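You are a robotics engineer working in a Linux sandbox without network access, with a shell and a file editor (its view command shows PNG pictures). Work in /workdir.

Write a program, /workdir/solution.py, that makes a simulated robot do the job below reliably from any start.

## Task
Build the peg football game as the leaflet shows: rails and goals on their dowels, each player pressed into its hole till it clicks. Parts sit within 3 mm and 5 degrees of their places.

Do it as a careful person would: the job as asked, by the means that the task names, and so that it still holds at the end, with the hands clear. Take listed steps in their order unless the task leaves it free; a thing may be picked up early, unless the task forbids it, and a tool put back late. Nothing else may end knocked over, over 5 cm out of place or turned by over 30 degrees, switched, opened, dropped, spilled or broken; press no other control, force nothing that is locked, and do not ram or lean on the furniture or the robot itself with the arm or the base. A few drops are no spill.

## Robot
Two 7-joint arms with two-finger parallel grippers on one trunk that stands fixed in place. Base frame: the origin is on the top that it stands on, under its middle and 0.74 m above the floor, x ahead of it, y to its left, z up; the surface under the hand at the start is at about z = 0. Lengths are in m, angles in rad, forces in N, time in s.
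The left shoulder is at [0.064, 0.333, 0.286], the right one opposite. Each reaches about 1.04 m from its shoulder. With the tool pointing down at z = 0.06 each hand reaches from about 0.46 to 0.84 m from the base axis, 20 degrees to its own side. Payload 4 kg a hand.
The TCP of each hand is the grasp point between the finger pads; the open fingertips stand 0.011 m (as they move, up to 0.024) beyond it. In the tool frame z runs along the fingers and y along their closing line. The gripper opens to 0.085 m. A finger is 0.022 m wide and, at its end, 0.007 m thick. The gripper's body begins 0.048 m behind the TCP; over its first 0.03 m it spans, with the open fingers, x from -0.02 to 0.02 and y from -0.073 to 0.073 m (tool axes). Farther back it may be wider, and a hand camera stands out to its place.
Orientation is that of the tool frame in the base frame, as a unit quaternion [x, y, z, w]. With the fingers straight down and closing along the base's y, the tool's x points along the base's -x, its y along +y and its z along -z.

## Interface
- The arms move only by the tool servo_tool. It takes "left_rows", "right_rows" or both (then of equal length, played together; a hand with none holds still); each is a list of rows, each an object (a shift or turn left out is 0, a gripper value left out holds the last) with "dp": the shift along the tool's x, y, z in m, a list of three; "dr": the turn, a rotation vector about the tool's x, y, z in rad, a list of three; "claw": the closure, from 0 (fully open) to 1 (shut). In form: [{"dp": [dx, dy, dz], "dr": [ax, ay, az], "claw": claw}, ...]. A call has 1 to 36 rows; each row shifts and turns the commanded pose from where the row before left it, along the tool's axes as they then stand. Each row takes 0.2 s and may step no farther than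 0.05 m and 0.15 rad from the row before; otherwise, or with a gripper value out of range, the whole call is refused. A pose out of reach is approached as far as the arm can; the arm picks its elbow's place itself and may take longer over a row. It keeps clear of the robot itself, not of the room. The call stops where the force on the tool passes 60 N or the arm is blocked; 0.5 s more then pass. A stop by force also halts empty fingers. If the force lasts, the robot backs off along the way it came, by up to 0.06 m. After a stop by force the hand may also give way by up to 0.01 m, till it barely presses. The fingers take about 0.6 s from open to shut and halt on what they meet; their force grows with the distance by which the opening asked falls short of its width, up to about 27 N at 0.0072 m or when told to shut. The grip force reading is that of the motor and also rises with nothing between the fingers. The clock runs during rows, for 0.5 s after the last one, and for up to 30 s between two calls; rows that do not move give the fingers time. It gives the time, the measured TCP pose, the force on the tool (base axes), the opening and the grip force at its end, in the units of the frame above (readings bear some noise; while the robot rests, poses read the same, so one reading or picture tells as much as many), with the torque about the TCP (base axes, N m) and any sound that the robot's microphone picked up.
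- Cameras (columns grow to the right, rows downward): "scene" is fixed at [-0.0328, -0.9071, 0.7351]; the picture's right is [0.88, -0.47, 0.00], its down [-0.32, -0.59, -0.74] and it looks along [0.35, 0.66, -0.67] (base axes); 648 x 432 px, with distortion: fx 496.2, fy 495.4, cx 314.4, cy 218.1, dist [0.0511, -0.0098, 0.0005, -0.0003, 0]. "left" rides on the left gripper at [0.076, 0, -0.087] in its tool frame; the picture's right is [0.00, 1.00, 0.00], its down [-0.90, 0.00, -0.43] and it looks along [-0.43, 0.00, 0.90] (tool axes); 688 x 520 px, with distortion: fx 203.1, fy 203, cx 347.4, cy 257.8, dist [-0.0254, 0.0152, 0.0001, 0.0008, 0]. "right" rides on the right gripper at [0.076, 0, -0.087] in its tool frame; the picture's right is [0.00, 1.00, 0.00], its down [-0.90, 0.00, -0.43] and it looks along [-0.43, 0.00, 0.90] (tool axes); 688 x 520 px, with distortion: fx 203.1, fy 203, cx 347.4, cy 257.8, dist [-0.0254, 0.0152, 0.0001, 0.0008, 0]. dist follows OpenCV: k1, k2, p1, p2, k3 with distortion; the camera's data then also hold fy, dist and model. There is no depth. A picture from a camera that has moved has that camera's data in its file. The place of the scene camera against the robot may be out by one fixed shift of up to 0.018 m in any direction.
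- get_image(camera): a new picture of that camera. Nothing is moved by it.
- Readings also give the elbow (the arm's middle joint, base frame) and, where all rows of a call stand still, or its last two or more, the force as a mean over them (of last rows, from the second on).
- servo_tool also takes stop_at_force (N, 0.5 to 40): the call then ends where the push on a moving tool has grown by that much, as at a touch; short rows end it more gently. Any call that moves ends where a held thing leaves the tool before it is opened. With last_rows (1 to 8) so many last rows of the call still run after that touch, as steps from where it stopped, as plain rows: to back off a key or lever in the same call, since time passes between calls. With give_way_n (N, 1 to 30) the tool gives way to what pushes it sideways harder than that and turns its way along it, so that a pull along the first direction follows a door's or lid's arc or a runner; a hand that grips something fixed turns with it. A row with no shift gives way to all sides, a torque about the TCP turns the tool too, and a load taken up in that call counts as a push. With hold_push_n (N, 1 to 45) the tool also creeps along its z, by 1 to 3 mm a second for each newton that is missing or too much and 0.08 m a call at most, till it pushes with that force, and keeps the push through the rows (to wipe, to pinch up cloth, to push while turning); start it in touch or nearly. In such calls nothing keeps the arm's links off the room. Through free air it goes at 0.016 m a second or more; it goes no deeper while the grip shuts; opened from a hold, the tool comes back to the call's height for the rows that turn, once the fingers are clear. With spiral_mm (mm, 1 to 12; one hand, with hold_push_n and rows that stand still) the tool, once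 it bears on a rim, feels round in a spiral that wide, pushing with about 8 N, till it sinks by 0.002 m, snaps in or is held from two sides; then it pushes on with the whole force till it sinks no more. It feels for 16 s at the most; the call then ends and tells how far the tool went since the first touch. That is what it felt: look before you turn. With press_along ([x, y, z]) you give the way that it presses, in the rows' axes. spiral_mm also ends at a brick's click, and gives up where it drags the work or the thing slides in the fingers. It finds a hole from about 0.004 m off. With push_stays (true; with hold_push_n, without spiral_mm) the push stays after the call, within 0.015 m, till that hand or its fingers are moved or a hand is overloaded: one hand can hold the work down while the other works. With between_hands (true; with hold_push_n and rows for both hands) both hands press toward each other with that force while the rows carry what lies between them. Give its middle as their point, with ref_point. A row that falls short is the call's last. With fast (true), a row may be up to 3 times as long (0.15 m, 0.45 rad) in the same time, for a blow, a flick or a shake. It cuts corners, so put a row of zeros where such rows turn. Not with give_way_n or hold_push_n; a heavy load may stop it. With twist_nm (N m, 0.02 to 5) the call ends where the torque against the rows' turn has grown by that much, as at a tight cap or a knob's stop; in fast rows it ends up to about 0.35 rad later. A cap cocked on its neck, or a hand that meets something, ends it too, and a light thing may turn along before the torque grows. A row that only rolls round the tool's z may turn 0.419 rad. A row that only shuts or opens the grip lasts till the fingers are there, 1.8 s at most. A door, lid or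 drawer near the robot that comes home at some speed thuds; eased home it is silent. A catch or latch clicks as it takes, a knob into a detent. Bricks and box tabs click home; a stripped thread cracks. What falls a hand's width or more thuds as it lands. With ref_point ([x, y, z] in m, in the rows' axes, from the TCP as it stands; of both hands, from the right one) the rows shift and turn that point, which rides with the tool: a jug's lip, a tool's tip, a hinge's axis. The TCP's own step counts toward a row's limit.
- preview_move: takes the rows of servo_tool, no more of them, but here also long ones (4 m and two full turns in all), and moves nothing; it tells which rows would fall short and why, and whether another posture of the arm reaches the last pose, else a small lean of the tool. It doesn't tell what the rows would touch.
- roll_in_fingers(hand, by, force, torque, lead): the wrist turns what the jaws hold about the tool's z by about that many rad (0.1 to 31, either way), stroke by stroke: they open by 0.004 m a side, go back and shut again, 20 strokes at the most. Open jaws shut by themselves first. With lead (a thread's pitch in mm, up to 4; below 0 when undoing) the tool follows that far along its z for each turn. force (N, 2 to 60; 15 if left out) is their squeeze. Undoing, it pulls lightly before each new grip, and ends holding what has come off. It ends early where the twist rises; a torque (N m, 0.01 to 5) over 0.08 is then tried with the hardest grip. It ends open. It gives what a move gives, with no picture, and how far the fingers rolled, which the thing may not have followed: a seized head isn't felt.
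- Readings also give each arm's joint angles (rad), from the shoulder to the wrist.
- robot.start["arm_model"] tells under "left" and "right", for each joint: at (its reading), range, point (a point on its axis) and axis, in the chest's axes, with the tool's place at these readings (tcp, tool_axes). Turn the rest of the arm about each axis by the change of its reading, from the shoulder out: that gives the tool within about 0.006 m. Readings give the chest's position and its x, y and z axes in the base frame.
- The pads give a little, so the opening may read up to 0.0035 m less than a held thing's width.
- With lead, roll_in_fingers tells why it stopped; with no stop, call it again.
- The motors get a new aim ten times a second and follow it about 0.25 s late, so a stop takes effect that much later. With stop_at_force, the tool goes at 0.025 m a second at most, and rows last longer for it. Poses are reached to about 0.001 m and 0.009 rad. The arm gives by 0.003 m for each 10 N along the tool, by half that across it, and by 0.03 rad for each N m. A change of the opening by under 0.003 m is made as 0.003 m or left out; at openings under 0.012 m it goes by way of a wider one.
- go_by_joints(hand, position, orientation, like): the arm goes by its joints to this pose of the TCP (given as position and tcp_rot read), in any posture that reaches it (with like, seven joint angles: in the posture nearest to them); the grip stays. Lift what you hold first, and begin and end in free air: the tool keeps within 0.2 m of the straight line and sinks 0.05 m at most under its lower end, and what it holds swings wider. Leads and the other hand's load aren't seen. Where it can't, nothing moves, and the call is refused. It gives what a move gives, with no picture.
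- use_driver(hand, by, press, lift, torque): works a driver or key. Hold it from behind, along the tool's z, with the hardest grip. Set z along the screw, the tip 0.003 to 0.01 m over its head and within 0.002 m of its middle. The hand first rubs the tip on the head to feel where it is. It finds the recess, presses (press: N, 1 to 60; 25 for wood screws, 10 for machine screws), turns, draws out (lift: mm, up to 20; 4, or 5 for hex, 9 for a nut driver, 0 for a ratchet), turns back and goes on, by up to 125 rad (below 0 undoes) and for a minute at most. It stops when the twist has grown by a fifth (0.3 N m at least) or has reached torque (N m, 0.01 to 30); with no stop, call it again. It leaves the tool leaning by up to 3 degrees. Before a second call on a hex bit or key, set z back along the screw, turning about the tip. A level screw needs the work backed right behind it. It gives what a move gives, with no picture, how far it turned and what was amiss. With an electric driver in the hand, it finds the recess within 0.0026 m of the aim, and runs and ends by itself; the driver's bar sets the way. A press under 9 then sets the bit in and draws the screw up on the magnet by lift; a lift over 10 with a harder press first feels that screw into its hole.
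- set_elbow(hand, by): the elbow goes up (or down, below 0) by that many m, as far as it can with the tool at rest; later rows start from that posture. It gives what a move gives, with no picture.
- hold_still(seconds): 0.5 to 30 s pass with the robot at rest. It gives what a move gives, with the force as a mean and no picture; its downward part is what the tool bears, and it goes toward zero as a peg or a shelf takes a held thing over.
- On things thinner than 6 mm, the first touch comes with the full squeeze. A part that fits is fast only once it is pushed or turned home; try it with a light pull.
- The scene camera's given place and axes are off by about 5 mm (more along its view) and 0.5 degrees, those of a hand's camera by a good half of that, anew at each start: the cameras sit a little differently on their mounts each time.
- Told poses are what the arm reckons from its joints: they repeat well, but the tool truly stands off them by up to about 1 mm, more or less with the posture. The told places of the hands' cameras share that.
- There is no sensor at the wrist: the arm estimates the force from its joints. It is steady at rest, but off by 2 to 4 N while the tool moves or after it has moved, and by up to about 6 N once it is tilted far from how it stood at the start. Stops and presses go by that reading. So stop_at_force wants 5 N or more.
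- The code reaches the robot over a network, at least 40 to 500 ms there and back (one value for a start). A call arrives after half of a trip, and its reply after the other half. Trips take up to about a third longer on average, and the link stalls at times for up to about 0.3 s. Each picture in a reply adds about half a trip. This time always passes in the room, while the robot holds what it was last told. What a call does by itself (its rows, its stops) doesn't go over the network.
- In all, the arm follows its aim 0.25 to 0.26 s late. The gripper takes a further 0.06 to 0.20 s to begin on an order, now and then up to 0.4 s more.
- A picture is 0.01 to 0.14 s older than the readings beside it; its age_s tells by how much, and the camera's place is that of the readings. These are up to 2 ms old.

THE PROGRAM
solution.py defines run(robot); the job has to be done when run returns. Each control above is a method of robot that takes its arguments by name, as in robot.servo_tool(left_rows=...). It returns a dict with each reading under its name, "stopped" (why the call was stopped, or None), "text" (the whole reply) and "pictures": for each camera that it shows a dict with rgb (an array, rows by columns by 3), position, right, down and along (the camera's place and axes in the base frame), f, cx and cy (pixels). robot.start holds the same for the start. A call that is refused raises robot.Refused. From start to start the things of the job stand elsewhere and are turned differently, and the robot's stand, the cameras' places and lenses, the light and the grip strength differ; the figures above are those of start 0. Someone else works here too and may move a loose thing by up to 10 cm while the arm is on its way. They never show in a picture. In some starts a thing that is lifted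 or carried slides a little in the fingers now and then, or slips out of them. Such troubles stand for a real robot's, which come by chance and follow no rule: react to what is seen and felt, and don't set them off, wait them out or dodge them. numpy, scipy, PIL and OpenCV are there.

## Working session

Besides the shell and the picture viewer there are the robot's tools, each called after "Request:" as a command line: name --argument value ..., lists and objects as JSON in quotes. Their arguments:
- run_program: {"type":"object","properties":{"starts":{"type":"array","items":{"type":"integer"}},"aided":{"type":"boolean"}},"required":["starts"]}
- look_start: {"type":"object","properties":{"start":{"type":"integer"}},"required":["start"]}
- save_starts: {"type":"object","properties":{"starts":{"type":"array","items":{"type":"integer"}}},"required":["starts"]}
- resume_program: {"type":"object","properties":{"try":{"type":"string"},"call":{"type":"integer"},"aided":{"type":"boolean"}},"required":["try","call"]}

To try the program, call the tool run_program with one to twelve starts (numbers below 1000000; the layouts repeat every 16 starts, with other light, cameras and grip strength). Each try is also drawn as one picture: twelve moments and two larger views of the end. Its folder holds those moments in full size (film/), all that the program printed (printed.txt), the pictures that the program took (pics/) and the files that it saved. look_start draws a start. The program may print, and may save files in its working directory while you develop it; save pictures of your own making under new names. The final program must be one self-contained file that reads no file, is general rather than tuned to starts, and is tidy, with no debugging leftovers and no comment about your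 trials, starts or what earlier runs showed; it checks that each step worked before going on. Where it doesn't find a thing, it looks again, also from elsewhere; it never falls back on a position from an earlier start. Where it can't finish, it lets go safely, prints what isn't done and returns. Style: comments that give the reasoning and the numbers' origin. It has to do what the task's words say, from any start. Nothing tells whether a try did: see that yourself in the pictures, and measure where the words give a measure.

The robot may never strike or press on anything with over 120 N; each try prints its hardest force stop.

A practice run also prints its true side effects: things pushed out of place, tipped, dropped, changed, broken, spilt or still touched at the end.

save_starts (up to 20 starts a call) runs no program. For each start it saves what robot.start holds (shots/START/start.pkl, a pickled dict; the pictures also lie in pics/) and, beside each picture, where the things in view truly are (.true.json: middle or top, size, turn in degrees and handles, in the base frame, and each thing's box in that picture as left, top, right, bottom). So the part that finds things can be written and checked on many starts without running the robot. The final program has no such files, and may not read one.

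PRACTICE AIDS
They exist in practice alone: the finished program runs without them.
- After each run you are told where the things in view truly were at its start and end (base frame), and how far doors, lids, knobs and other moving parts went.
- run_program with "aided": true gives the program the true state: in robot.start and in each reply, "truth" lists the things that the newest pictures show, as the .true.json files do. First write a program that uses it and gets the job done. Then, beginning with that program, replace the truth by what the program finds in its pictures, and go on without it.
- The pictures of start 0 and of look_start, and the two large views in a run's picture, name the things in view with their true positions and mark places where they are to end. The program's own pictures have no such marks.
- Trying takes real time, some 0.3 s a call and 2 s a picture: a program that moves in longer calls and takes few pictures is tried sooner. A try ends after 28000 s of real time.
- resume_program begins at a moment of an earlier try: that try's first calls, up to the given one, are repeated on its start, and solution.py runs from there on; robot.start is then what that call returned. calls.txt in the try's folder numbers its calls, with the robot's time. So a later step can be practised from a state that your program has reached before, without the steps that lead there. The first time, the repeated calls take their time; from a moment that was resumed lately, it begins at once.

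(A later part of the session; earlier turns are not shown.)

```bash
cd /workdir && ls -la . src runs && wc -l src/*.py && cat src/a_head.py src/b_view.py
```

```text
.:
total 196
drwxr-xr-x  8 agent agent  4096 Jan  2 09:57 .
drwxr-xr-x 22 root  root   4096 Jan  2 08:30 ..
-rw-r--r--  1 agent agent  3399 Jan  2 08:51 ba1.py
-rw-r--r--  1 agent agent   953 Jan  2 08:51 ba2.py
-rw-r--r--  1 agent agent  1940 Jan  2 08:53 ba3.py
-rw-r--r--  1 agent agent  2318 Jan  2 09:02 base.py
-rw-r--r--  1 agent agent   426 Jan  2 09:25 build.py
-rw-r--r--  1 agent agent  1612 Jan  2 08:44 cam.py
-rw-r--r--  1 agent agent  1462 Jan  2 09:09 col.py
-rw-r--r--  1 agent agent   637 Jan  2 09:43 exp.py
-rw-r--r--  1 agent agent   681 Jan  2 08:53 g1.py
-rw-r--r--  1 agent agent  1281 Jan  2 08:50 kin.py
-rw-r--r--  1 agent agent   487 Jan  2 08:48 log.py
drwxr-xr-x  2 agent agent  4096 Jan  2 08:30 pics
-rw-r--r--  1 agent agent  4294 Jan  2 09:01 pl.py
-rw-r--r--  1 agent agent   763 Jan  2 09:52 pm.py
-rw-r--r--  1 agent agent  2502 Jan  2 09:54 rp.py
drwxr-xr-x 10 agent agent  4096 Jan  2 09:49 runs
drwxr-xr-x 18 agent agent  4096 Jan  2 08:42 shots
-rw-r--r--  1 agent agent  1418 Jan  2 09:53 slip.py
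-rw-r--r--  1 agent agent 63992 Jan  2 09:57 solution.py
drwxr-xr-x  2 agent agent  4096 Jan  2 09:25 src
-rw-r--r--  1 agent agent   835 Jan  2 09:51 st.py
drwxr-xr-x  3 agent agent  4096 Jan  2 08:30 start0
-rw-r--r--  1 agent agent  1393 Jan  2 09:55 t1.py
-rw-r--r--  1 agent agent   528 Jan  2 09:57 t2.py
-rw-r--r--  1 agent agent  1429 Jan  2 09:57 t_find.py
-rw-r--r--  1 agent agent   496 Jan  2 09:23 t_kin.py
-rw-r--r--  1 agent agent  1029 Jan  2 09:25 t_plan.py
-rw-r--r--  1 agent agent   325 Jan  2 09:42 tr.py
-rw-r--r--  1 agent agent   923 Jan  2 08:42 truth.py
drwxr-xr-x  2 agent agent  4096 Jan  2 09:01 v
-rw-r--r--  1 agent agent  1165 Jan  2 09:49 x1.py

runs:
total 40
drwxr-xr-x 10 agent agent 4096 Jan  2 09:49 .
drwxr-xr-x  8 agent agent 4096 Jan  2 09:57 ..
drwxr-xr-x  4 agent agent 4096 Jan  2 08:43 002_start0
drwxr-xr-x  4 agent agent 4096 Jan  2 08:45 003_start0
drwxr-xr-x  4 agent agent 4096 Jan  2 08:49 004_start0
drwxr-xr-x  4 agent agent 4096 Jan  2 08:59 005_start0
drwxr-xr-x  4 agent agent 4096 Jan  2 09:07 006_start0
drwxr-xr-x  4 agent agent 4096 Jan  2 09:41 007_start0
drwxr-xr-x  4 agent agent 4096 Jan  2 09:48 008_start0
drwxr-xr-x  4 agent agent 4096 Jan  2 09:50 009_start0

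src:
total 88
drwxr-xr-x 2 agent agent  4096 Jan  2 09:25 .
drwxr-xr-x 8 agent agent  4096 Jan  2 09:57 ..
-rw-r--r-- 1 agent agent  4689 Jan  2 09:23 a_head.py
-rw-r--r-- 1 agent agent 10210 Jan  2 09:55 b_view.py
-rw-r--r-- 1 agent agent  5795 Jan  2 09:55 c_shapes.py
-rw-r--r-- 1 agent agent  7584 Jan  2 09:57 d_find.py
-rw-r--r-- 1 agent agent 10331 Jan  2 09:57 e_arm.py
-rw-r--r-- 1 agent agent  4195 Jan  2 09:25 f_plan.py
-rw-r--r-- 1 agent agent 20257 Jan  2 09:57 g_job.py
-rw-r--r-- 1 agent agent   931 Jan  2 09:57 z_dev.py
  125 src/a_head.py
  207 src/b_view.py
  113 src/c_shapes.py
  142 src/d_find.py
  199 src/e_arm.py
   79 src/f_plan.py
  386 src/g_job.py
   31 src/z_dev.py
 1282 total
"""Builds the peg football game: red players, blue players, goals, end rails, side rails.

Every part goes through the same cycle: find it with a hand camera, pick the hand and grip that
reach both the part and its place, measure part and board in one picture just over the place,
feel it in, press it home and look whether it sits. Lengths are in m, angles in rad, forces in N.
"""
import cv2
import numpy as np
from scipy.optimize import least_squares
from scipy.spatial.transform import Rotation

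MM = 0.001
UP = np.array([0.0, 0.0, 1.0])
DOWN = np.diag([1.0, -1.0, -1.0, 1.0])             # turns a frame so that its z points down

# ------------------------------------------------------------------------------------------------
# The game. Sizes are measured on close pictures of the parts. The board's frame lies in the middle
# of its top, x toward the blue end.
# ------------------------------------------------------------------------------------------------
BOARD_HALF = np.array([165, 110]) * MM
BOARD_TOP = 22 * MM                                # over the table
TRAY_FLOOR = 4 * MM
RACK_TOP = 15 * MM                                 # the block in which the players stand
PITCH_HALF = np.array([147.6, 92.7]) * MM          # middles of the white lines
BOX_FRONT, BOX_HALF, CIRCLE = 88 * MM, 49.2 * MM, 27.3 * MM
ENGAGE = 10 * MM                                   # length of a player's peg and of a dowel

# The leaflet's steps 2 to 6 in their order, places as in its view from above: part, x and y in mm,
# turn. A goal's own x points to its net, which faces away from the pitch.
STEPS = [
    ("red player", [(-105, 0, 0), (-65, 55, 0), (-45, 0, 0), (-65, -55, 0), (20, -55, 0), (65, 55, 0)]),
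    ("blue player", [(105, 0, 0), (65, -55, 0), (45, 0, 0), (20, 55, 0), (-20, 55, 0), (-20, -55, 0)]),
    ("goal", [(-137.5, 0, np.pi), (137.5, 0, 0)]),
    ("end rail", [(-158, 0, np.pi / 2), (158, 0, np.pi / 2)]),
    ("side rail", [(0, -103, 0), (0, 103, 0)]),
]

# ------------------------------------------------------------------------------------------------
# The hand (from the robot's data sheet; the fingertips' reach from touching the board)
# ------------------------------------------------------------------------------------------------
FULL_GAP = 85.2 * MM
FINGER_HALF = 11 * MM


def tip_reach(gap):
    """How far the fingertips stand beyond the TCP: the linkage draws them back as they open."""
    return np.interp(gap / MM, [0, 15, 32, 50, 65, 76, 85], [22.8, 22.8, 22.0, 20.1, 17.1, 14.0, 10.0]) * MM


def hand_boxes(gap):
    """The hand as boxes (low and high corner, tool axes): the body, the camera, and each finger's
    pad, backing and linkage. The fingers' sizes are read off their outline in the hand's picture."""
    g, tip = gap / 2, tip_reach(gap)
    boxes = [((-0.022, -0.075, -0.08), (0.022, 0.075, -0.046))]
    for inner, outer, half, back, front in ((-0.0004, 0.009, 0.0118, -0.02, tip + 0.0007),
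                                            (0.003, 0.017, 0.012, -0.02, tip - 0.01),
                                            (-0.002, 0.045, 0.02, -0.05, tip - 0.036)):
        boxes += [((-half, g + inner, back), (half, g + outer, front)),
                  ((-half, -g - outer, back), (half, -g - inner, front))]
    return np.array(boxes)


class Trouble(Exception):
    """A step did not work out; the caller looks again and starts it anew."""


# ------------------------------------------------------------------------------------------------
# Poses are 4 x 4 matrices
# ------------------------------------------------------------------------------------------------
def pose(p=(0, 0, 0), turn=(0, 0, 0)):
    T = np.eye(4)
    T[:3, :3] = Rotation.from_rotvec(turn).as_matrix()
    T[:3, 3] = p
    return T


def flat(x, y, z, yaw=0.0):
    return pose((x, y, z), (0, 0, yaw))


def hand_at(p, heading, lean=0.0):
    """The tool at p, pointing down, its camera toward `heading`; `lean` lowers the camera's side."""
    return flat(*p, heading) @ pose(turn=(0, lean, 0)) @ DOWN


def inv(T):
    return np.linalg.inv(T)


def apply(T, points):
    return np.asarray(points) @ T[:3, :3].T + T[:3, 3]


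def shifted(T, by):
    return pose(by) @ T


def turn_of(T):
    return Rotation.from_matrix(T[:3, :3]).as_rotvec()


def yaw_of(T):
    return np.arctan2(T[1, 0] - T[0, 1], T[0, 0] + T[1, 1])


def tilt_of(T):
    return np.arccos(np.clip(T[2, 2], -1, 1))


def wrap(angle):
    return (angle + np.pi) % (2 * np.pi) - np.pi


def norm(v):
    return np.linalg.norm(v, axis=-1)


def unit(v):
    return v / np.maximum(norm(v), 1e-12)[..., None]


def ramp(v, lo, hi):
    return np.clip((v - lo) / (hi - lo), 0, 1)


# ------------------------------------------------------------------------------------------------
# Pictures
# ------------------------------------------------------------------------------------------------
def behind_boxes(eye, points, boxes):
    """Which points are hidden from the eye by one of the boxes (each a low and a high corner)."""
    step = eye - points
    step = np.where(np.abs(step) < 1e-9, 1e-9, step)
    hidden = np.zeros(points.shape[:-1], bool)
    for lo, hi in boxes:
        a, b = (np.asarray(lo) - points) / step, (np.asarray(hi) - points) / step
        hidden |= np.maximum(np.minimum(a, b).max(-1), 0) < np.minimum(np.maximum(a, b).min(-1), 1)
    return hidden


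class View:
    """A picture with its camera. `mount` corrects the told camera pose; `tool` and `gap` tell where
    the fingers hide the scene."""

    def __init__(self, picture, mount=np.eye(4), tool=None, gap=FULL_GAP):
        self.rgb = np.asarray(picture["rgb"], np.float32)
        u, _, vt = np.linalg.svd(np.array([picture["right"], picture["down"], picture["along"]]).T)
        self.told = pose(picture["position"])
        self.told[:3, :3] = u @ vt
        self.T = self.told @ mount
        self.focal = np.array([picture["f"], picture.get("fy", picture["f"])])
        self.centre = np.array([picture["cx"], picture["cy"]])
        self.dist = np.array(picture.get("dist", np.zeros(5)), float)
        self.tool, self.gap = tool, gap
        self.maps = {}

    @property
    def eye(self):
        return self.T[:3, 3]

    def project(self, points, camera=None):
        T = self.T if camera is None else camera
        q = (points - T[:3, 3]) @ T[:3, :3]
        depth = np.maximum(q[..., 2], 1e-3)
        x, y = np.clip(q[..., 0] / depth, -3, 3), np.clip(q[..., 1] / depth, -3, 3)
        r = x * x + y * y
        k1, k2, p1, p2, k3 = self.dist
        g = 1 + r * (k1 + r * (k2 + r * k3))
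        bent = np.stack([x * g + 2 * p1 * x * y + p2 * (r + 2 * x * x),
                         y * g + p1 * (r + 2 * y * y) + 2 * p2 * x * y], -1)
        return bent * self.focal + self.centre

    def on_level(self, uv, z):
        """Where the ray of a pixel meets the level z."""
        bent = ((np.asarray(uv, float) - self.centre) / self.focal).reshape(1, 1, 2)
        ray = self.T[:3, :3] @ np.append(cv2.undistortPoints(bent, np.eye(3), self.dist).ravel(), 1)
        return self.eye + ray * (z - self.eye[2]) / min(ray[2], -1e-3)

    def sees(self, points):
        uv = self.project(points)
        seen = np.all((uv > 4) & (uv < np.array(self.rgb.shape[1::-1]) - 5), -1)
        seen &= (points - self.eye) @ self.T[:3, 2] > 0.02
        if self.tool is None:
            return seen
        to_tool = inv(self.tool)
        return seen & ~behind_boxes(apply(to_tool, self.eye), apply(to_tool, points), hand_boxes(self.gap))

    def sample(self, image, uv, how=cv2.INTER_LINEAR):
        grid = uv.reshape(-1, uv.shape[-2], 2).astype(np.float32)
        values = cv2.remap(image, grid[..., 0], grid[..., 1], how, borderMode=cv2.BORDER_REPLICATE)
        return values.reshape(uv.shape[:-1] + image.shape[2:])

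    def across(self, points, along):
        """Pixels of points on a contour, and the contour's normals in the picture."""
        uv = self.project(points)
        t = unit(self.project(points + 1e-4 * along) - uv)
        return uv, np.stack([-t[..., 1], t[..., 0]], -1)

    def colour(self, name):
        """How well each pixel fits a colour, 0 to 1. Log ratios of the channels hardly change with
        light and shade. The limits lie between the materials' (log R/G, log B/G): red (1.0, -0.2),
        blue (-0.3, 0.5), green (-0.6, -0.6), white (0, 0), wood (0.2, -0.25), orange (0.5, -0.7),
        teal (-0.4, 0)."""
        if name not in self.maps:
            soft = cv2.GaussianBlur(self.rgb, (0, 0), 0.7)
            log = np.log(soft + 8)
            r, b = log[..., 0] - log[..., 1], log[..., 2] - log[..., 1]
            if name == "red":
                fits = ramp(r + b, 0.15, 0.45) * ramp(r, 0.35, 0.55)
            elif name == "blue":
                fits = ramp(b, 0.12, 0.3) * ramp(b - r, 0.15, 0.35)
            elif name == "green":
                fits = ramp(-r, 0.15, 0.35) * ramp(-b, 0.2, 0.4)
            elif name == "white":
                fits = ramp(np.hypot(r, b + 0.03), 0.3, 0.17) * ramp(soft[..., 1], 60, 100)
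            else:
                fits = ramp(r, 0.0, 0.12) * ramp(r - b, 1.1, 0.85) * ramp(r + b, 0.5, 0.3)
            self.maps[name] = fits.astype(np.float32)
        return self.maps[name]

    def plan(self, middle, half, cell, z):
        """A square grid on the level z: its points, their pixels, and which of them are in sight."""
        s = np.arange(-half, half + cell / 2, cell)
        x, y = np.meshgrid(middle[0] + s, middle[1] + s)
        points = np.stack([x, y, np.full_like(x, z)], -1)
        return points, self.project(points), self.sees(points)


def peak_offsets(strength, s):
    """Place and height of each row's highest point, refined by a parabola; and whether it is a top."""
    i = strength[:, 1:-1].argmax(1) + 1
    a, b, c = (strength[np.arange(len(i)), i + k] for k in (-1, 0, 1))
    offset = s[i] + (s[1] - s[0]) * 0.5 * (a - c) / np.minimum(a - 2 * b + c, -1e-6)
    return offset, b, (b >= a) & (b >= c)


def find_edges(view, points, along, reach):
    """The strongest colour step within `reach` pixels across each contour point."""
    uv, n = view.across(points, along)
    s = np.arange(-reach - 0.75, reach + 0.8, 0.25)
    line = uv[:, None] + s[:, None] * n[:, None]
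    side = np.stack([-n[:, 1], n[:, 0]], -1)[:, None]
    profile = sum(view.sample(view.rgb, line + k * side, cv2.INTER_CUBIC) for k in (-0.8, 0, 0.8)) / 3
    profile = cv2.GaussianBlur(profile, (7, 1), 1.5)
    offset, height, top = peak_offsets(norm(profile[:, 4:] - profile[:, :-4]), s[2:-2])
    return top & (height > 5), uv + offset[:, None] * n, n


def find_lines(view, points, along, reach):
    """The middle of the white line within `reach` m across each point. White is the only colour of
    the pitch that is bright in its darkest channel; the lines are 2 mm wide."""
    if "darkest" not in view.maps:
        view.maps["darkest"] = view.rgb.min(2)
    side, flank, cell = np.cross(UP, along), 15, 0.2 * MM
    count = int(reach / cell) + flank
    s = np.arange(-count, count + 1) * cell
    uv = view.project(points[:, None] + s[:, None] * side[:, None])
    profile = cv2.GaussianBlur(view.sample(view.maps["darkest"], uv, cv2.INTER_CUBIC), (13, 1), 3)
    ridge = profile[:, flank:-flank] - np.maximum(profile[:, :-2 * flank], profile[:, 2 * flank:])
    rows, i = np.arange(len(points)), ridge.argmax(1)
    height = ridge[rows, i]
    near = i[:, None] + flank + np.arange(-10, 11)
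    crest = profile[rows[:, None], near]
    crest = np.maximum(crest - crest.max(1, keepdims=True) + 0.6 * height[:, None], 1e-9)
    offset = (s[near] * crest).sum(1) / crest.sum(1)
    uv, n = view.across(points + offset[:, None] * side, along)
    return (height > 14) & (i > 0) & (i < ridge.shape[1] - 1), uv, n


class Fit:
    """A fitted pose, the share of the contour in sight that bears it out, and that many points."""

    def __init__(self, T, share, count):
        self.T, self.share, self.count = T, share, count


def fit(views, shape, start, spread, reaches=None):
    """Fits a shape's contour to the pictures. `spread` is how far each of the three shifts and three
    turns (in the shape's own axes) is trusted to lie from `start`; 0 holds it fixed."""
    spread = np.maximum(np.asarray(spread, float), 1e-7)
    x, agreed = np.zeros(6), np.zeros(0, bool)
    for reach in reaches or shape.reaches:
        T = start @ pose(x[:3], x[3:])
        found = []
        for view in views:
            points, along = shape.contour(apply(inv(T), view.eye))
            seen = view.sees(apply(T, points))
            if seen.any():
                found.append((view, points[seen]) + shape.measure(view, apply(T, points[seen]),
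                                                                  along[seen] @ T[:3, :3].T, reach))
        if not found:
            return Fit(start, 0.0, 0)

        def misses(x):
            T = start @ pose(x[:3], x[3:])
            return np.concatenate([((view.project(apply(T, points)) - uv) * n).sum(1)
                                   for view, points, _, uv, n in found])

        good = np.concatenate([f[2] for f in found])
        for scale in (2.0, 1.0, 0.5, 0.5):
            # Cauchy weights shut out shadows and foreign edges. Neighbouring points err alike, so
            # each counts as if it were 1.5 px uncertain.
            r = misses(x)
            J = np.array([(misses(x + d) - r) / 1e-6 for d in np.eye(6) * 1e-6]).T
            w = good / (1 + (r / scale) ** 2) / 1.5 ** 2
            x -= np.linalg.solve(J.T @ (J * w[:, None]) + np.diag(spread ** -2), J.T @ (w * r) + x / spread ** 2)
        agreed = good & (np.abs(misses(x)) < 0.9)
    return Fit(start @ pose(x[:3], x[3:]), agreed.mean(), int(agreed.sum()))


def edge_scores(view, shape, poses):
    """For poses near each other, how much of the shape's contour lies on colour steps, 0 to 1."""
    middle = poses[len(poses) // 2]
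    points, along = shape.contour(apply(inv(middle), view.eye))
    seen = view.sees(apply(middle, points))
    if seen.sum() < 12:
        return np.zeros(len(poses))
    turns = poses[:, :3, :3].transpose(0, 2, 1)
    uv, n = view.across(points[seen] @ turns + poses[:, None, :3, 3], along[seen] @ turns)
    a, b = view.sample(view.rgb, uv + n), view.sample(view.rgb, uv - n)
    return np.sqrt(ramp(norm(a - b) / (norm(a + b) / 2 + 40), 0.02, 0.4)).mean(1)


def seek(view, shape, poses, spread, tries=4):
    """The best of the fits that start from the most promising of many poses. A fit alone may lock
    on to the wrong one of two parallel edges."""
    poses = np.array(poses)
    fits = [fit([view], shape, poses[i], spread, (2.0, 1.5)) for i in np.argsort(-edge_scores(view, shape, poses))[:tries]]
    return max(fits, key=lambda f: f.share)


def steps(low, high, step):
    return np.arange(low, high + step / 2, step)
```

```bash
cd /workdir && cat src/c_shapes.py src/d_find.py
```

```text
# ------------------------------------------------------------------------------------------------
# Shapes: contour points and their directions, as seen from an eye in the shape's own frame
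# ------------------------------------------------------------------------------------------------
def segment(a, b, spacing):
    """Points along a straight edge; they keep off its ends, where other edges meet it."""
    a, b = np.array(a, float), np.array(b, float)
    n = max(2, int(norm(b - a) / spacing))
    return a + (b - a) * ((np.arange(n) + 1.0) / (n + 1))[:, None], np.tile(unit(b - a), (n, 1))


def arc(middle, radius, angles, e1=(1, 0, 0), e2=(0, 1, 0)):
    c, s = np.cos(angles)[:, None], np.sin(angles)[:, None]
    return np.asarray(middle) + radius * (c * e1 + s * e2), c * e2 - s * e1


def joined(pieces):
    return np.vstack([p[0] for p in pieces]), np.vstack([p[1] for p in pieces])


class Pitch:
    """The board's white lines."""
    reaches = (7 * MM, 3 * MM, 2 * MM)
    measure = staticmethod(find_lines)

    def __init__(self):
        (X, Y), pieces = PITCH_HALF, []
        for s in (-1, 1):
            for (x0, y0), (x1, y1) in (((-X, s * Y), (0, s * Y)), ((X, s * Y), (0, s * Y)),
                                       ((s * X, -Y), (s * X, Y)), ((0, s * CIRCLE), (0, s * Y)),
                                       ((s * BOX_FRONT, -BOX_HALF), (s * BOX_FRONT, BOX_HALF)),
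                                       ((s * BOX_FRONT, BOX_HALF), (s * X, BOX_HALF)),
                                       ((s * BOX_FRONT, -BOX_HALF), (s * X, -BOX_HALF))):
                pieces.append(segment((x0, y0, 0), (x1, y1, 0), 5 * MM))
        pieces.append(segment((0, -CIRCLE, 0), (0, CIRCLE, 0), 5 * MM))
        pieces.append(arc((0, 0, 0), CIRCLE, np.radians(np.r_[-75:76:10, 105:256:10])))
        self.points, self.along = joined(pieces)

    def contour(self, eye):
        return self.points, self.along


class Player:
    """A turned figure. Its frame lies in the face that sits on the board; the peg is below.
    Every part has `joints` (the points that meet the board first), `tops` (where to press it),
    `turns` (that leave it the same) and `balls` (x, y, z, radius; they stand for it as an obstacle)."""
    reaches = (3.5, 2.5, 1.5)
    measure = staticmethod(find_edges)
    radius, shorts, shoulder, head, head_radius = np.array([7.5, 8, 20.7, 27.3, 5.6]) * MM
    height = head + head_radius

    def __init__(self, team):
        self.team = team
        self.joints = np.array([[0, 0, -ENGAGE]])
        self.tops = np.array([[0, 0, self.height]])
        self.turns = np.radians(np.arange(0, 360, 15))
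        self.balls = np.array([[0, 0, z, 7.5] for z in (7, 16, 25.4)]) * MM

    def contour(self, eye):
        if np.hypot(eye[0], eye[1]) < 0.2 * eye[2]:
            return arc((0, 0, self.shoulder), self.radius, np.radians(np.arange(0, 360, 10)))
        facing = np.arctan2(eye[1], eye[0])
        front = facing + np.radians(np.arange(-60, 61, 12))
        pieces = [arc((0, 0, z), self.radius, front) for z in (0, self.shorts, self.shoulder)]
        for x, y, _ in arc((0, 0, 0), self.radius, facing + np.array([-1.5, 1.5]))[0]:
            pieces.append(segment((x, y, 0), (x, y, self.shoulder), 2.2 * MM))
        sight = unit(eye - self.head * UP)
        side = unit(np.cross(sight, UP + 1e-6))
        pieces.append(arc(self.head * UP, self.head_radius, np.radians(np.arange(0, 181, 12)),
                          side, np.cross(side, sight)))
        return joined(pieces)


class Blocks:
    """A part made of boxes, with two upright holes for dowels. Its frame lies in its underside."""
    reaches = (4, 2.5, 1.5)
    measure = staticmethod(find_edges)
    hole_radius = 3.35 * MM

    def __init__(self, boxes, holes, spacing, tops, turns):
        self.boxes = np.array(boxes, float) * MM
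        self.holes = np.array(holes, float) * MM
        self.joints, self.tops, self.turns = self.holes * (1, 1, 0), np.array(tops) * MM, turns
        self.balls = np.array([(x, y, hi[2] - 4 * MM, 4 * MM) for lo, hi in self.boxes
                               for x in np.linspace(lo[0] + 4 * MM, hi[0] - 4 * MM, int((hi - lo)[0] / 0.012) + 1)
                               for y in np.linspace(lo[1] + 4 * MM, hi[1] - 4 * MM, int((hi - lo)[1] / 0.012) + 1)])
        self.size = self.boxes[0, 1] - self.boxes[0, 0]
        pieces = [arc(h, self.hole_radius, np.radians(np.arange(0, 360, 30))) for h in self.holes]
        for box in self.boxes:
            for axis in range(3):
                for i, j in ((0, 0), (0, 1), (1, 0), (1, 1)):
                    ends = box.copy()
                    ends[:, (axis + 1) % 3], ends[:, (axis + 2) % 3] = box[i, (axis + 1) % 3], box[j, (axis + 2) % 3]
                    # Edges on the underside drown in the contact shadow.
                    if ends[1, 2] > 0:
                        pieces.append(segment(*ends, min(spacing, norm(ends[1] - ends[0]) / 5)))
        self.points, self.along = joined(pieces)

    def contour(self, eye):
        seen = ~behind_boxes(eye, self.points, self.boxes + np.array([[0.3], [-0.3]]) * MM)
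        return self.points[seen], self.along[seen]


PITCH = Pitch()
SHAPES = {
    "red player": Player("red"),
    "blue player": Player("blue"),
    "goal": Blocks([((-11, -32, 0), (11, 32, 40)), ((-8, 31, 0), (8, 46, 8)), ((-8, -46, 0), (8, -31, 8))],
                   [(0, -39, 8), (0, 39, 8)], 3 * MM, [(0, 0, 40)], [0]),
    "end rail": Blocks([((-110, -7, 0), (110, 7, 20))], [(-75, 0, 20), (75, 0, 20)], 6 * MM,
                       [(-75, 0, 20), (75, 0, 20)], [0, np.pi]),
    "side rail": Blocks([((-150.5, -7, 0), (150.5, 7, 20))], [(-110, 0, 20), (110, 0, 20)], 6 * MM,
                        [(-110, 0, 20), (110, 0, 20)], [0, np.pi]),
}
# ------------------------------------------------------------------------------------------------
# Finding things anywhere in a picture
# ------------------------------------------------------------------------------------------------
def fit_board(view, guess):
    """The board's pose near a guess, or None. Lines of both directions have to agree, as a board
    that slid along its lines would still fit those."""
    found = fit([view], PITCH, guess, (0.01, 0.01, 0.003, 0, 0, 0.05))
    points, along = apply(found.T, PITCH.points), PITCH.along @ found.T[:3, :3].T
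    good, uv, n = find_lines(view, points, along, 2 * MM)
    seen = view.sees(points)
    good &= seen & (np.abs(((view.project(points) - uv) * n).sum(1)) < 0.9)
    for axis in (0, 1):
        these = np.abs(PITCH.along[:, axis]) > 0.7
        if (good & these).sum() < max(14, 0.3 * (seen & these).sum()):
            return None
    return found.T


def find_board(view, level):
    """Slides a pattern of the green pitch and its red and blue boxes over a plan of the picture."""
    cell = 4 * MM
    count, _, stats, middles = cv2.connectedComponentsWithStats((view.colour("green") > 0.5).astype(np.uint8))
    for i in 1 + np.argsort(-stats[1:, cv2.CC_STAT_AREA])[:3]:
        points, uv, seen = view.plan(view.on_level(middles[i], level), 0.4, cell, level)
        plan = np.dstack([view.sample(view.colour(c), uv) * seen for c in ("green", "red", "blue")])
        x, y = np.meshgrid(np.arange(-54, 55) * cell, np.arange(-54, 55) * cell)
        best = []
        for yaw in np.radians(np.arange(0, 360, 3)):
            u, v = x * np.cos(yaw) + y * np.sin(yaw), y * np.cos(yaw) - x * np.sin(yaw)
            box = (np.abs(u) > BOX_FRONT) & (np.abs(u) < PITCH_HALF[0]) & (np.abs(v) < BOX_HALF)
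            green = (np.abs(u) < BOARD_HALF[0]) & (np.abs(v) < BOARD_HALF[1]) & ~box
            pattern = np.dstack([2.0 * green - 1, 2.0 * (box & (u < 0)), 2.0 * (box & (u > 0))])
            _, score, _, (c, r) = cv2.minMaxLoc(cv2.matchTemplate(plan, pattern.astype(np.float32), cv2.TM_CCORR))
            best.append((score, yaw, r + 54, c + 54))
        for _, yaw, r, c in sorted(best, reverse=True)[:3]:
            board = fit_board(view, flat(*points[r, c], yaw))
            if board is not None:
                return fit_board(view, board)
    return None


def find_strips(view, middle, half, z, size, colour, most=6):
    """Poses of level rectangles of this size and colour at height z: all four sides have to show
    as steps in a plan of the picture. The long side is the pose's x."""
    cell = 2 * MM
    points, uv, seen = view.plan(middle, half + size[0] / 2, cell, z)
    picture = np.log(view.sample(view.rgb, uv) + 25)
    layers = np.dstack([picture, view.sample(view.colour(colour), uv) * seen]).astype(np.float32)
    n = len(layers)
    length, width = (int(round(s / cell)) for s in size)
    hits = []
    for yaw in np.arange(0, np.pi, min(0.1, 2.5 * cell / size[0])):
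        M = cv2.getRotationMatrix2D(((n - 1) / 2, (n - 1) / 2), np.degrees(yaw), 1)
        turned = cv2.warpAffine(layers, M, (n, n))
        score = cv2.blur(turned[..., 3], (length, max(1, width - 2))) ** 2
        for axis, span, apart in ((0, (length, 1), width), (1, (1, width - 2), length)):
            step = np.roll(turned[..., :3], 1, axis) - np.roll(turned[..., :3], -1, axis)
            step = cv2.blur(ramp(np.sqrt(cv2.transform(step * step, np.ones((1, 3)))), 0.05, 0.45), span)
            score *= np.sqrt(np.maximum(np.roll(step, apart // 2, axis) * np.roll(step, apart // 2 - apart, axis), 0))
        rows, cols = np.nonzero((score == cv2.dilate(score, np.ones((7, 15)))) & (score > 0.08))
        back = cv2.invertAffineTransform(M)
        hits += [(score[r, c], points[0, 0, :2] + cell * (back @ (c, r, 1)), yaw) for r, c in zip(rows, cols)]
    kept = []
    for _, p, yaw in sorted(hits, key=lambda hit: -hit[0]):
        if len(kept) < most and all(norm(p - T[:2, 3]) > 5 * MM for T in kept):
            kept.append(flat(*p, z, yaw))
    return kept


def darkness(view, T, points, around):
    """Brightness at a shape's points against that at points beside them; None if out of sight."""
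    points, around = apply(T, points), apply(T, around)
    seen = view.sees(points)
    if not seen.any():
        return None
    inside, outside = (view.sample(view.rgb, view.project(p)).sum(-1) for p in (points[seen], around))
    return float(np.max(inside) / (np.median(outside) + 1))


def has_holes(view, shape, T):
    """Whether the holes in sight are darker than the face around them."""
    ratios = [darkness(view, T, h[None], arc(h, 5.3 * MM, np.arange(8) * np.pi / 4)[0]) for h in shape.holes]
    ratios = [r for r in ratios if r is not None]
    return bool(ratios) and max(ratios) < 0.75


def seek_near(view, shape, T):
    """A standing part within 8 mm of a pose."""
    round_ = isinstance(shape, Player)
    turns = [0] if round_ else steps(-2, 2, 1) * 2 * MM / norm(shape.joints[0])
    poses = [T @ flat(x, y, 0, turn) for turn in turns for x in steps(-8, 8, 1) * MM for y in steps(-8, 8, 1) * MM]
    return seek(view, shape, poses, (2 * MM, 2 * MM, 0, 0, 0, 0 if round_ else 0.02))


def find_players(view, shape, table):
    """Players of a team that stand in the rack."""
    count, _, stats, middles = cv2.connectedComponentsWithStats((view.colour(shape.team) > 0.5).astype(np.uint8))
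    found = []
    for i in range(1, count):
        p = view.on_level(middles[i], table + RACK_TOP + 20 * MM)
        area = stats[i, cv2.CC_STAT_AREA] * ((p - view.eye) @ view.T[:3, 2] / view.focal[0]) ** 2
        if 90 * MM ** 2 < area < 900 * MM ** 2 and norm(p - view.eye) < 0.5:
            best = seek_near(view, shape, flat(p[0], p[1], table + RACK_TOP))
            if best.share > 0.5 and best.count > 25:
                found.append(best)
    return found


def find_blocks(view, kind, middle, half, table):
    """Goals or rails that stand upright on a tray or the table."""
    shape, found = SHAPES[kind], []
    floor = table + TRAY_FLOOR
    goal = kind == "goal"
    size = shape.size[1::-1] if goal else shape.size[:2]
    for top in find_strips(view, middle, half, floor + shape.size[2], size, "white" if goal else "wood"):
        guess = top @ flat(0, 0, -shape.size[2], np.pi / 2 * goal)
        best = fit([view], shape, guess, (0.004, 0.004, 0.002, 0, 0, 0.05))
        if best.share > 0.5 and best.count > 40 and (goal or has_holes(view, shape, best.T)):
            if goal and facing(view, best.T) is not None:
                best.T = facing(view, best.T)
            found.append(best)
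    kept = []
    for best in sorted(found, key=lambda f: -f.share):
        if all(norm(best.T[:2, 3] - k.T[:2, 3]) > 13 * MM for k in kept):
            kept.append(best)
    return kept




def facing(view, T):
    """A goal's pose with its x toward the net, or None if neither broad side is in sight. The back
    is plain white; through the open side show the dark net and the floor."""
    eye = apply(inv(T), view.eye)
    side = np.sign(eye[0])
    points = apply(T, np.array([(11 * side, y, z) for y in range(-18, 19, 3) for z in range(8, 33, 4)]) * MM)
    if abs(eye[0]) - 11 * MM < 0.2 * norm(eye) or not view.sees(points).all():
        return None
    spread = np.log(view.sample(view.rgb, view.project(points)) + 8)
    plain = np.ptp(spread, axis=1).mean() < 0.3 and spread[:, 1].std() < 0.15
    note("facing", np.ptp(spread, axis=1).mean(), spread[:, 1].std(), side)  #DEV
    return T if plain == (side > 0) else T @ flat(0, 0, 0, np.pi)
```

```bash
cd /workdir && cat src/e_arm.py src/f_plan.py
```

```text
# ------------------------------------------------------------------------------------------------
# One arm
# ------------------------------------------------------------------------------------------------
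UPPER_ARM, FOREARM, WRIST_TO_TCP = 0.4208, 0.3143, 0.3095      # from the arm model's joint axes
CARRY_LEVEL = 0.125        # TCP height at which a held goal or peg passes 15 mm over a seated goal


def dot(a, b):
    return (a * b).sum(-1)


def angle_about(a, b, axis):
    return np.arctan2(dot(np.cross(a, b), axis), dot(a, b))


def heading_and_tilt(tool):
    """Splits a tool's orientation into its camera's heading and its tilt from straight down."""
    heading = yaw_of(tool @ DOWN)
    return heading, turn_of(tool @ DOWN @ flat(0, 0, 0, -heading))


def rows_between(start, poses):
    rows = []
    for T in poses:
        step, start = inv(start) @ T, T
        rows.append({"dp": step[:3, 3].tolist(), "dr": turn_of(step).tolist()})
    return rows


class Arm:
    def __init__(self, robot, name):
        self.robot, self.name = robot, name
        model = robot.start["arm_model"][name]
        self.shoulder = np.append(model["point"][0][:2], model["point"][1][2]) + robot.start["chest position"]
        self.roll_sense = np.sign(np.dot(model["axis"][6], model["tool_axes"][2]))
        self.mount, self.calibrated = np.eye(4), False
        self.clicked = False
        self.read(robot.start)
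        self.aim = self.tool        # rows are steps from the commanded pose, so it is tracked here

    def read(self, reply):
        self.tool = pose(reply[self.name + "_position"], Rotation.from_quat(reply[self.name + "_tcp_rot"]).as_rotvec())
        self.gap = reply[self.name + "_finger_gap"]
        self.force = np.array(reply[self.name + "_contact_force"])
        self.roll = self.roll_sense * reply[self.name + "_joint angles"][6]
        self.clicked |= any(sound in str(reply.get("heard")) for sound in ("snap", "click"))
        self.reply = reply  #DEV

    def view_of(self, picture):
        return View(picture, self.mount, self.tool, self.gap)

    def look(self):
        return self.view_of(self.robot.get_image(camera=self.name)["pictures"][self.name])

    # ---- what the arm can reach ----

    def posture(self, tools):
        """Shoulder-to-wrist distance and the three wrist angles for tool poses, with the elbow up."""
        y, z = tools[..., :3, 1], tools[..., :3, 2]
        out = tools[..., :3, 3] - WRIST_TO_TCP * z - self.shoulder
        span, ahead = norm(out), unit(out)
        side = unit(np.cross(UP, ahead))
        c = np.clip((UPPER_ARM ** 2 + span ** 2 - FOREARM ** 2) / (2 * UPPER_ARM * span), -1, 1)[..., None]
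        forearm = unit(out - UPPER_ARM * (c * ahead + np.sqrt(1 - c * c) * np.cross(ahead, side)))
        hinge = unit(np.cross(forearm, z))
        return span, angle_about(side, hinge, forearm), angle_about(forearm, z, hinge), angle_about(hinge, -y, z)

    def strain(self, tools):
        """0 for easy poses, 1 near a limit and steeply more beyond it. The elbow's range allows a
        span of 0.244 to 0.735 m; the wrist flips when straight, bends to 2.04 and rolls to 3.05."""
        span, twist, bend, roll = self.posture(tools)
        limits = ((span, 0.28, 0.255), (span, 0.68, 0.72), (bend, 0.3, 0.12), (bend, 1.8, 1.98),
                  (np.abs(twist), 1.1, 1.7), (np.abs(roll), 2.6, 2.92))
        return sum(np.maximum((value - easy) / (hard - easy), 0) ** 4 for value, easy, hard in limits)

    def raised(self, tool, level):
        """The pose lifted to a level, or higher where the wrist would come too near the shoulder."""
        tool = shifted(tool, max(level - tool[2, 3], 0) * UP)
        out = tool[:3, 3] - WRIST_TO_TCP * tool[:3, 2] - self.shoulder
        lack = 0.265 ** 2 - dot(out[:2], out[:2])
        return shifted(tool, max(np.sqrt(lack) - out[2], 0) * UP) if lack > 0 else tool

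    def route(self, start, goal, roll, level=CARRY_LEVEL):
        """Poses that lead up to a level, across and down to the goal, and the wrist's roll there.
        The way bends round the arm's own foot, and the wrist turns the way its joint allows."""
        a, b = self.raised(start, level), self.raised(goal, level)
        (heading_a, tilt_a), (heading_b, tilt_b) = heading_and_tilt(a), heading_and_tilt(b)
        out_a, out_b = a[:3, 3] - self.shoulder, b[:3, 3] - self.shoulder
        ways = []
        for turn in wrap(heading_b - heading_a) + 2 * np.pi * np.array([0, -1, 1]):
            count = int(max(norm(out_b - out_a) / 0.04, np.hypot(turn, norm(tilt_b - tilt_a)) / 0.135)) + 1
            way = []
            for t in np.arange(count + 1) / count:
                out = out_a + t * (out_b - out_a)
                least = min(0.27, (1 - t) * norm(out_a[:2]) + t * norm(out_b[:2]))
                out[:2] *= max(1, least / norm(out[:2]))
                tool = pose(self.shoulder + out, tilt_a + t * (tilt_b - tilt_a)) @ hand_at((0, 0, 0), heading_a + t * turn)
                way.append(self.raised(tool, level))
            rolls = np.unwrap(np.append(roll, self.posture(np.array(way))[3]))
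            ways.append((abs(rolls[-1]), way, rolls[-1]))
        _, way, roll = min(ways, key=lambda w: w[0])
        return way + [goal], roll

    def can_follow(self, goals):
        """Asks the robot whether the routes through these poses are in reach and clear of itself."""
        poses, roll = [self.aim], self.roll
        for goal in goals:
            way, roll = self.route(poses[-1], goal, roll)
            poses += way[:-2:4] + way[-2:]
        if len(poses) > 37:
            poses = [poses[i] for i in np.linspace(0, len(poses) - 1, 37).round().astype(int)]
        reply = self.robot.preview_move(**{self.name + "_rows": rows_between(self.aim, poses[1:])})
        note("preview", reply["text"][:300]) if "fall short" in reply["text"] else None  #DEV
        return "fall short" not in reply["text"]

    # ---- moving ----

    def play(self, poses, step=0.045, gap=None, **options):
        """Moves through the poses in rows of at most `step` and 0.14 rad. Returns why it stopped, if it did."""
        fine = [self.aim]
        for T in poses:
            start, move = fine[-1], inv(fine[-1]) @ T
            count = int(np.ceil(max(norm(move[:3, 3]) / step, norm(turn_of(move)) / 0.14) - 1e-6))
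            fine += [start @ pose(t * move[:3, 3], t * turn_of(move)) for t in np.linspace(0, 1, count + 1)[1:]]
        rows = rows_between(self.aim, fine[1:]) or [{}]
        if gap is not None:
            rows[0]["claw"] = float(np.clip(1 - gap / FULL_GAP, 0, 1))
        for first in range(0, len(rows), 36):
            reply = self.robot.servo_tool(**{self.name + "_rows": rows[first:first + 36]}, **options)
            self.read(reply)
            if reply["stopped"]:
                note("stopped", reply["stopped"][:200], reply.get("heard")) if "stop_at_force" not in options or "force on the tool changed" not in reply["stopped"] else None  #DEV
                self.aim = self.tool
                return reply["stopped"]
        self.aim = fine[-1]
        return None

    def go(self, poses, **options):
        """A move through free air, which has to arrive."""
        stopped = self.play(poses, **options)
        if stopped or norm(self.tool[:3, 3] - self.aim[:3, 3]) > 12 * MM:
            self.aim = self.tool
            raise Trouble(f"the {self.name} hand did not arrive: {stopped}")

    def travel(self, goal, level=CARRY_LEVEL, **options):
        self.go(self.route(self.aim, goal, self.roll, level)[0], **options)

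    def rise(self, height, **options):
        self.go([shifted(self.aim, height * UP)], **options)

    def settle(self, goal, points, within=0.55 * MM):
        """Brings points that ride on the tool to where the goal has them. Each aim is met with a
        fresh error of about 0.5 mm and 0.3 degrees, so only half of a small miss is asked for again."""
        for _ in range(5):
            miss = norm((apply(goal, points) - apply(self.tool, points)) * (1, 1, 0.4)).max()
            if miss < within:
                break
            rest = inv(self.tool) @ goal
            share = 1.0 if miss > 1.5 * MM else 0.5
            self.go([self.aim @ pose(share * rest[:3, 3], share * turn_of(rest))])
        note("settled", _, (miss / MM).round(2))  #DEV

    def set_gap(self, gap):
        self.play([], gap=gap)

    def push_down(self, distance, force, step=1.2 * MM):
        """Goes down till the push has grown by `force`; tells whether it did. At 6 mm/s the arm's
        lag of 0.25 s adds about 4 N."""
        return self.play([shifted(self.aim, -distance * UP)], step=step, stop_at_force=force) is not None

    def press_straight(self, goal, force, depth):
        """Presses down in steps of 2 mm (5 N) till it clicks, the push reaches `force` or the tool
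        is `depth` above the goal. The loaded arm bends sideways, which would cock a peg by several
        degrees and jam it, so each step also steers back over the goal."""
        for _ in range(25):
            if self.clicked or self.force[2] > force or self.tool[2, 3] < goal[2, 3] + depth:
                break
            drift = (goal[:3, 3] - self.tool[:3, 3]) * (1, 1, 0)
            down = 2 * MM * (norm(drift) < 1.5 * MM or _ % 3 == 2)
            if self.play([shifted(self.aim, 0.7 * drift - down * UP)]):
                break
            trace.append(((self.tool[:3, 3] - goal[:3, 3]) / MM).round(1).tolist() + [self.force[2]])  #DEV
        note("press", *trace, self.clicked); trace.clear()  #DEV

    def feel_for_hole(self):
        """Lets the robot spiral on the rim until the part sinks."""
        down = (self.tool[:3, :3].T @ -UP).tolist()
        self.read(self.robot.servo_tool(**{self.name + "_rows": [{}] * 3}, hold_push_n=8, spiral_mm=3, press_along=down))
        self.aim = self.tool
        note("spiral", self.reply["stopped"], self.reply.get("heard"))  #DEV

    def park(self):
        """Waits high on its own side, 35 degrees outward, where the other arm never has to go."""
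        outward = 0.6 * np.sign(self.shoulder[1])
        spot = self.shoulder + (0.34 * np.cos(outward), 0.34 * np.sin(outward), -0.03)
        if norm(self.tool[:3, 3] - spot) > 0.02:
            self.travel(hand_at(spot, outward), level=0.18)


# ------------------------------------------------------------------------------------------------
# Choosing hand and grip
# ------------------------------------------------------------------------------------------------
CAMERA_AHEAD = 76 * MM
CAMERA_BOX = np.array([(0.02, -0.046, -0.125), (0.1, 0.046, -0.072)])
LEANS = np.radians([0, 8, 15, 22, 30, -10, -20, -30])      # an upright tool cannot work near its shoulder
IMPOSSIBLE = 30.0


def corners(boxes):
    picks = np.array([(i, j, k) for i in (0, 1) for j in (0, 1) for k in (0, 1)])
    return np.concatenate([np.where(picks, hi, lo) for lo, hi in boxes])


class Grip:
    """The tool's pose in a part's frame. The pads' middle line goes through `middle`, and their
    lowest corner stays `floor` above the part's base. `opening` is the gap on the way in and out."""

    def __init__(self, middle, floor, width, opening, heading, lean, cost=0.0):
        along = (middle[2] - floor - FINGER_HALF * abs(np.sin(lean))) / np.cos(lean)
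        self.tool = hand_at(middle, heading, lean) @ pose((0, 0, along - tip_reach(width)))
        self.width, self.opening = width, opening
        self.cost = cost + 4 * lean ** 2


def grips_for(kind):
    """All grips leave room for 4 mm of slip before the fingers land on the board or a goal's tabs."""
    if "player" in kind:
        return [Grip(np.array([0, 0, 13]) * MM, 4 * MM, 15 * MM, 30 * MM, 0, lean) for lean in LEANS]
    if kind == "goal":
        return [Grip(np.array([0, 0, 30]) * MM, 14 * MM, 64 * MM, 80 * MM, heading, lean, 0.3 * (heading == 0))
                for heading in (0, np.pi) for lean in LEANS]
    # A rail is best taken in its middle, but a seated goal bars the middle of an end rail.
    return [Grip(np.array([x, 0, 13]) * MM, floor * MM, 14 * MM, opening * MM, 0, lean, abs(x) / 60 + cost)
            for x in (0, -30, 30, -50, 50, -62, 62, -80, 80) for lean in LEANS
            for floor, opening, cost in ((4, 28, 0), (10, 22, 1))]


class Room:
    """What the hand has to keep clear of: the parts (as balls), the mast, and the leaflet's stand,
    which leans back by 30 degrees from just behind the farthest thing on the table."""

    def __init__(self, balls, farthest):
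        self.balls, self.farthest = balls, farthest

    def crowding(self, tools, gap):
        """0 for poses with 6 mm to spare all round, 2 at 2 mm, and steeply more when nearer."""
        boxes = np.concatenate([hand_boxes(gap), CAMERA_BOX[None]])
        outline = np.einsum("nij,pj->npi", tools[:, :3, :3], corners(boxes)) + tools[:, None, :3, 3]
        beyond = (outline[..., 0] - np.tan(np.pi / 6) * outline[..., 2]).max(1) - self.farthest
        cost = 3 * ramp(beyond, -0.03, 0.0) ** 2 + 300 * np.maximum(beyond, 0)
        cost += 3 * np.maximum(1 - (norm(outline[..., :2]).min(1) - 0.04) / 0.03, 0) ** 2
        near = self.balls[norm(self.balls[:, None, :3] - tools[:, :3, 3]).min(1) < 0.13]
        if len(near):
            local = np.einsum("nji,nbj->nbi", tools[:, :3, :3], near[:, :3] - tools[:, None, :3, 3])[:, :, None]
            outside = np.maximum(boxes[:, 0] - local, local - boxes[:, 1])
            spare = (norm(np.maximum(outside, 0)) + np.minimum(outside.max(-1), 0)).min(2) - near[:, 3]
            cost += 2 * np.maximum((6 * MM - spare.min(1)) / (4 * MM), 0) ** 4
        return cost


def pose_costs(arm, room, tools, gap):
    """Cost of working at each pose, coming straight down to it from the carrying level."""
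    tools = np.array(tools)
    above = np.array([arm.raised(T, CARRY_LEVEL) for T in tools])
    cost = np.maximum(arm.strain(tools), arm.strain(above)) + 0.04 * arm.posture(tools)[3] ** 2
    open_ = cost < IMPOSSIBLE
    if open_.any():
        cost[open_] += np.maximum(room.crowding(tools[open_], gap), room.crowding(pose(0.015 * UP) @ tools[open_], gap))
    return cost


def best_turn(arm, room, shape, T, held, gap):
    """Among the turns that leave a part the same, the one that is easiest for a grip: cost and pose."""
    turned = [T @ flat(0, 0, 0, turn) for turn in shape.turns]
    costs = pose_costs(arm, room, [part @ held for part in turned], gap)
    return costs.min(), turned[int(costs.argmin())]
```

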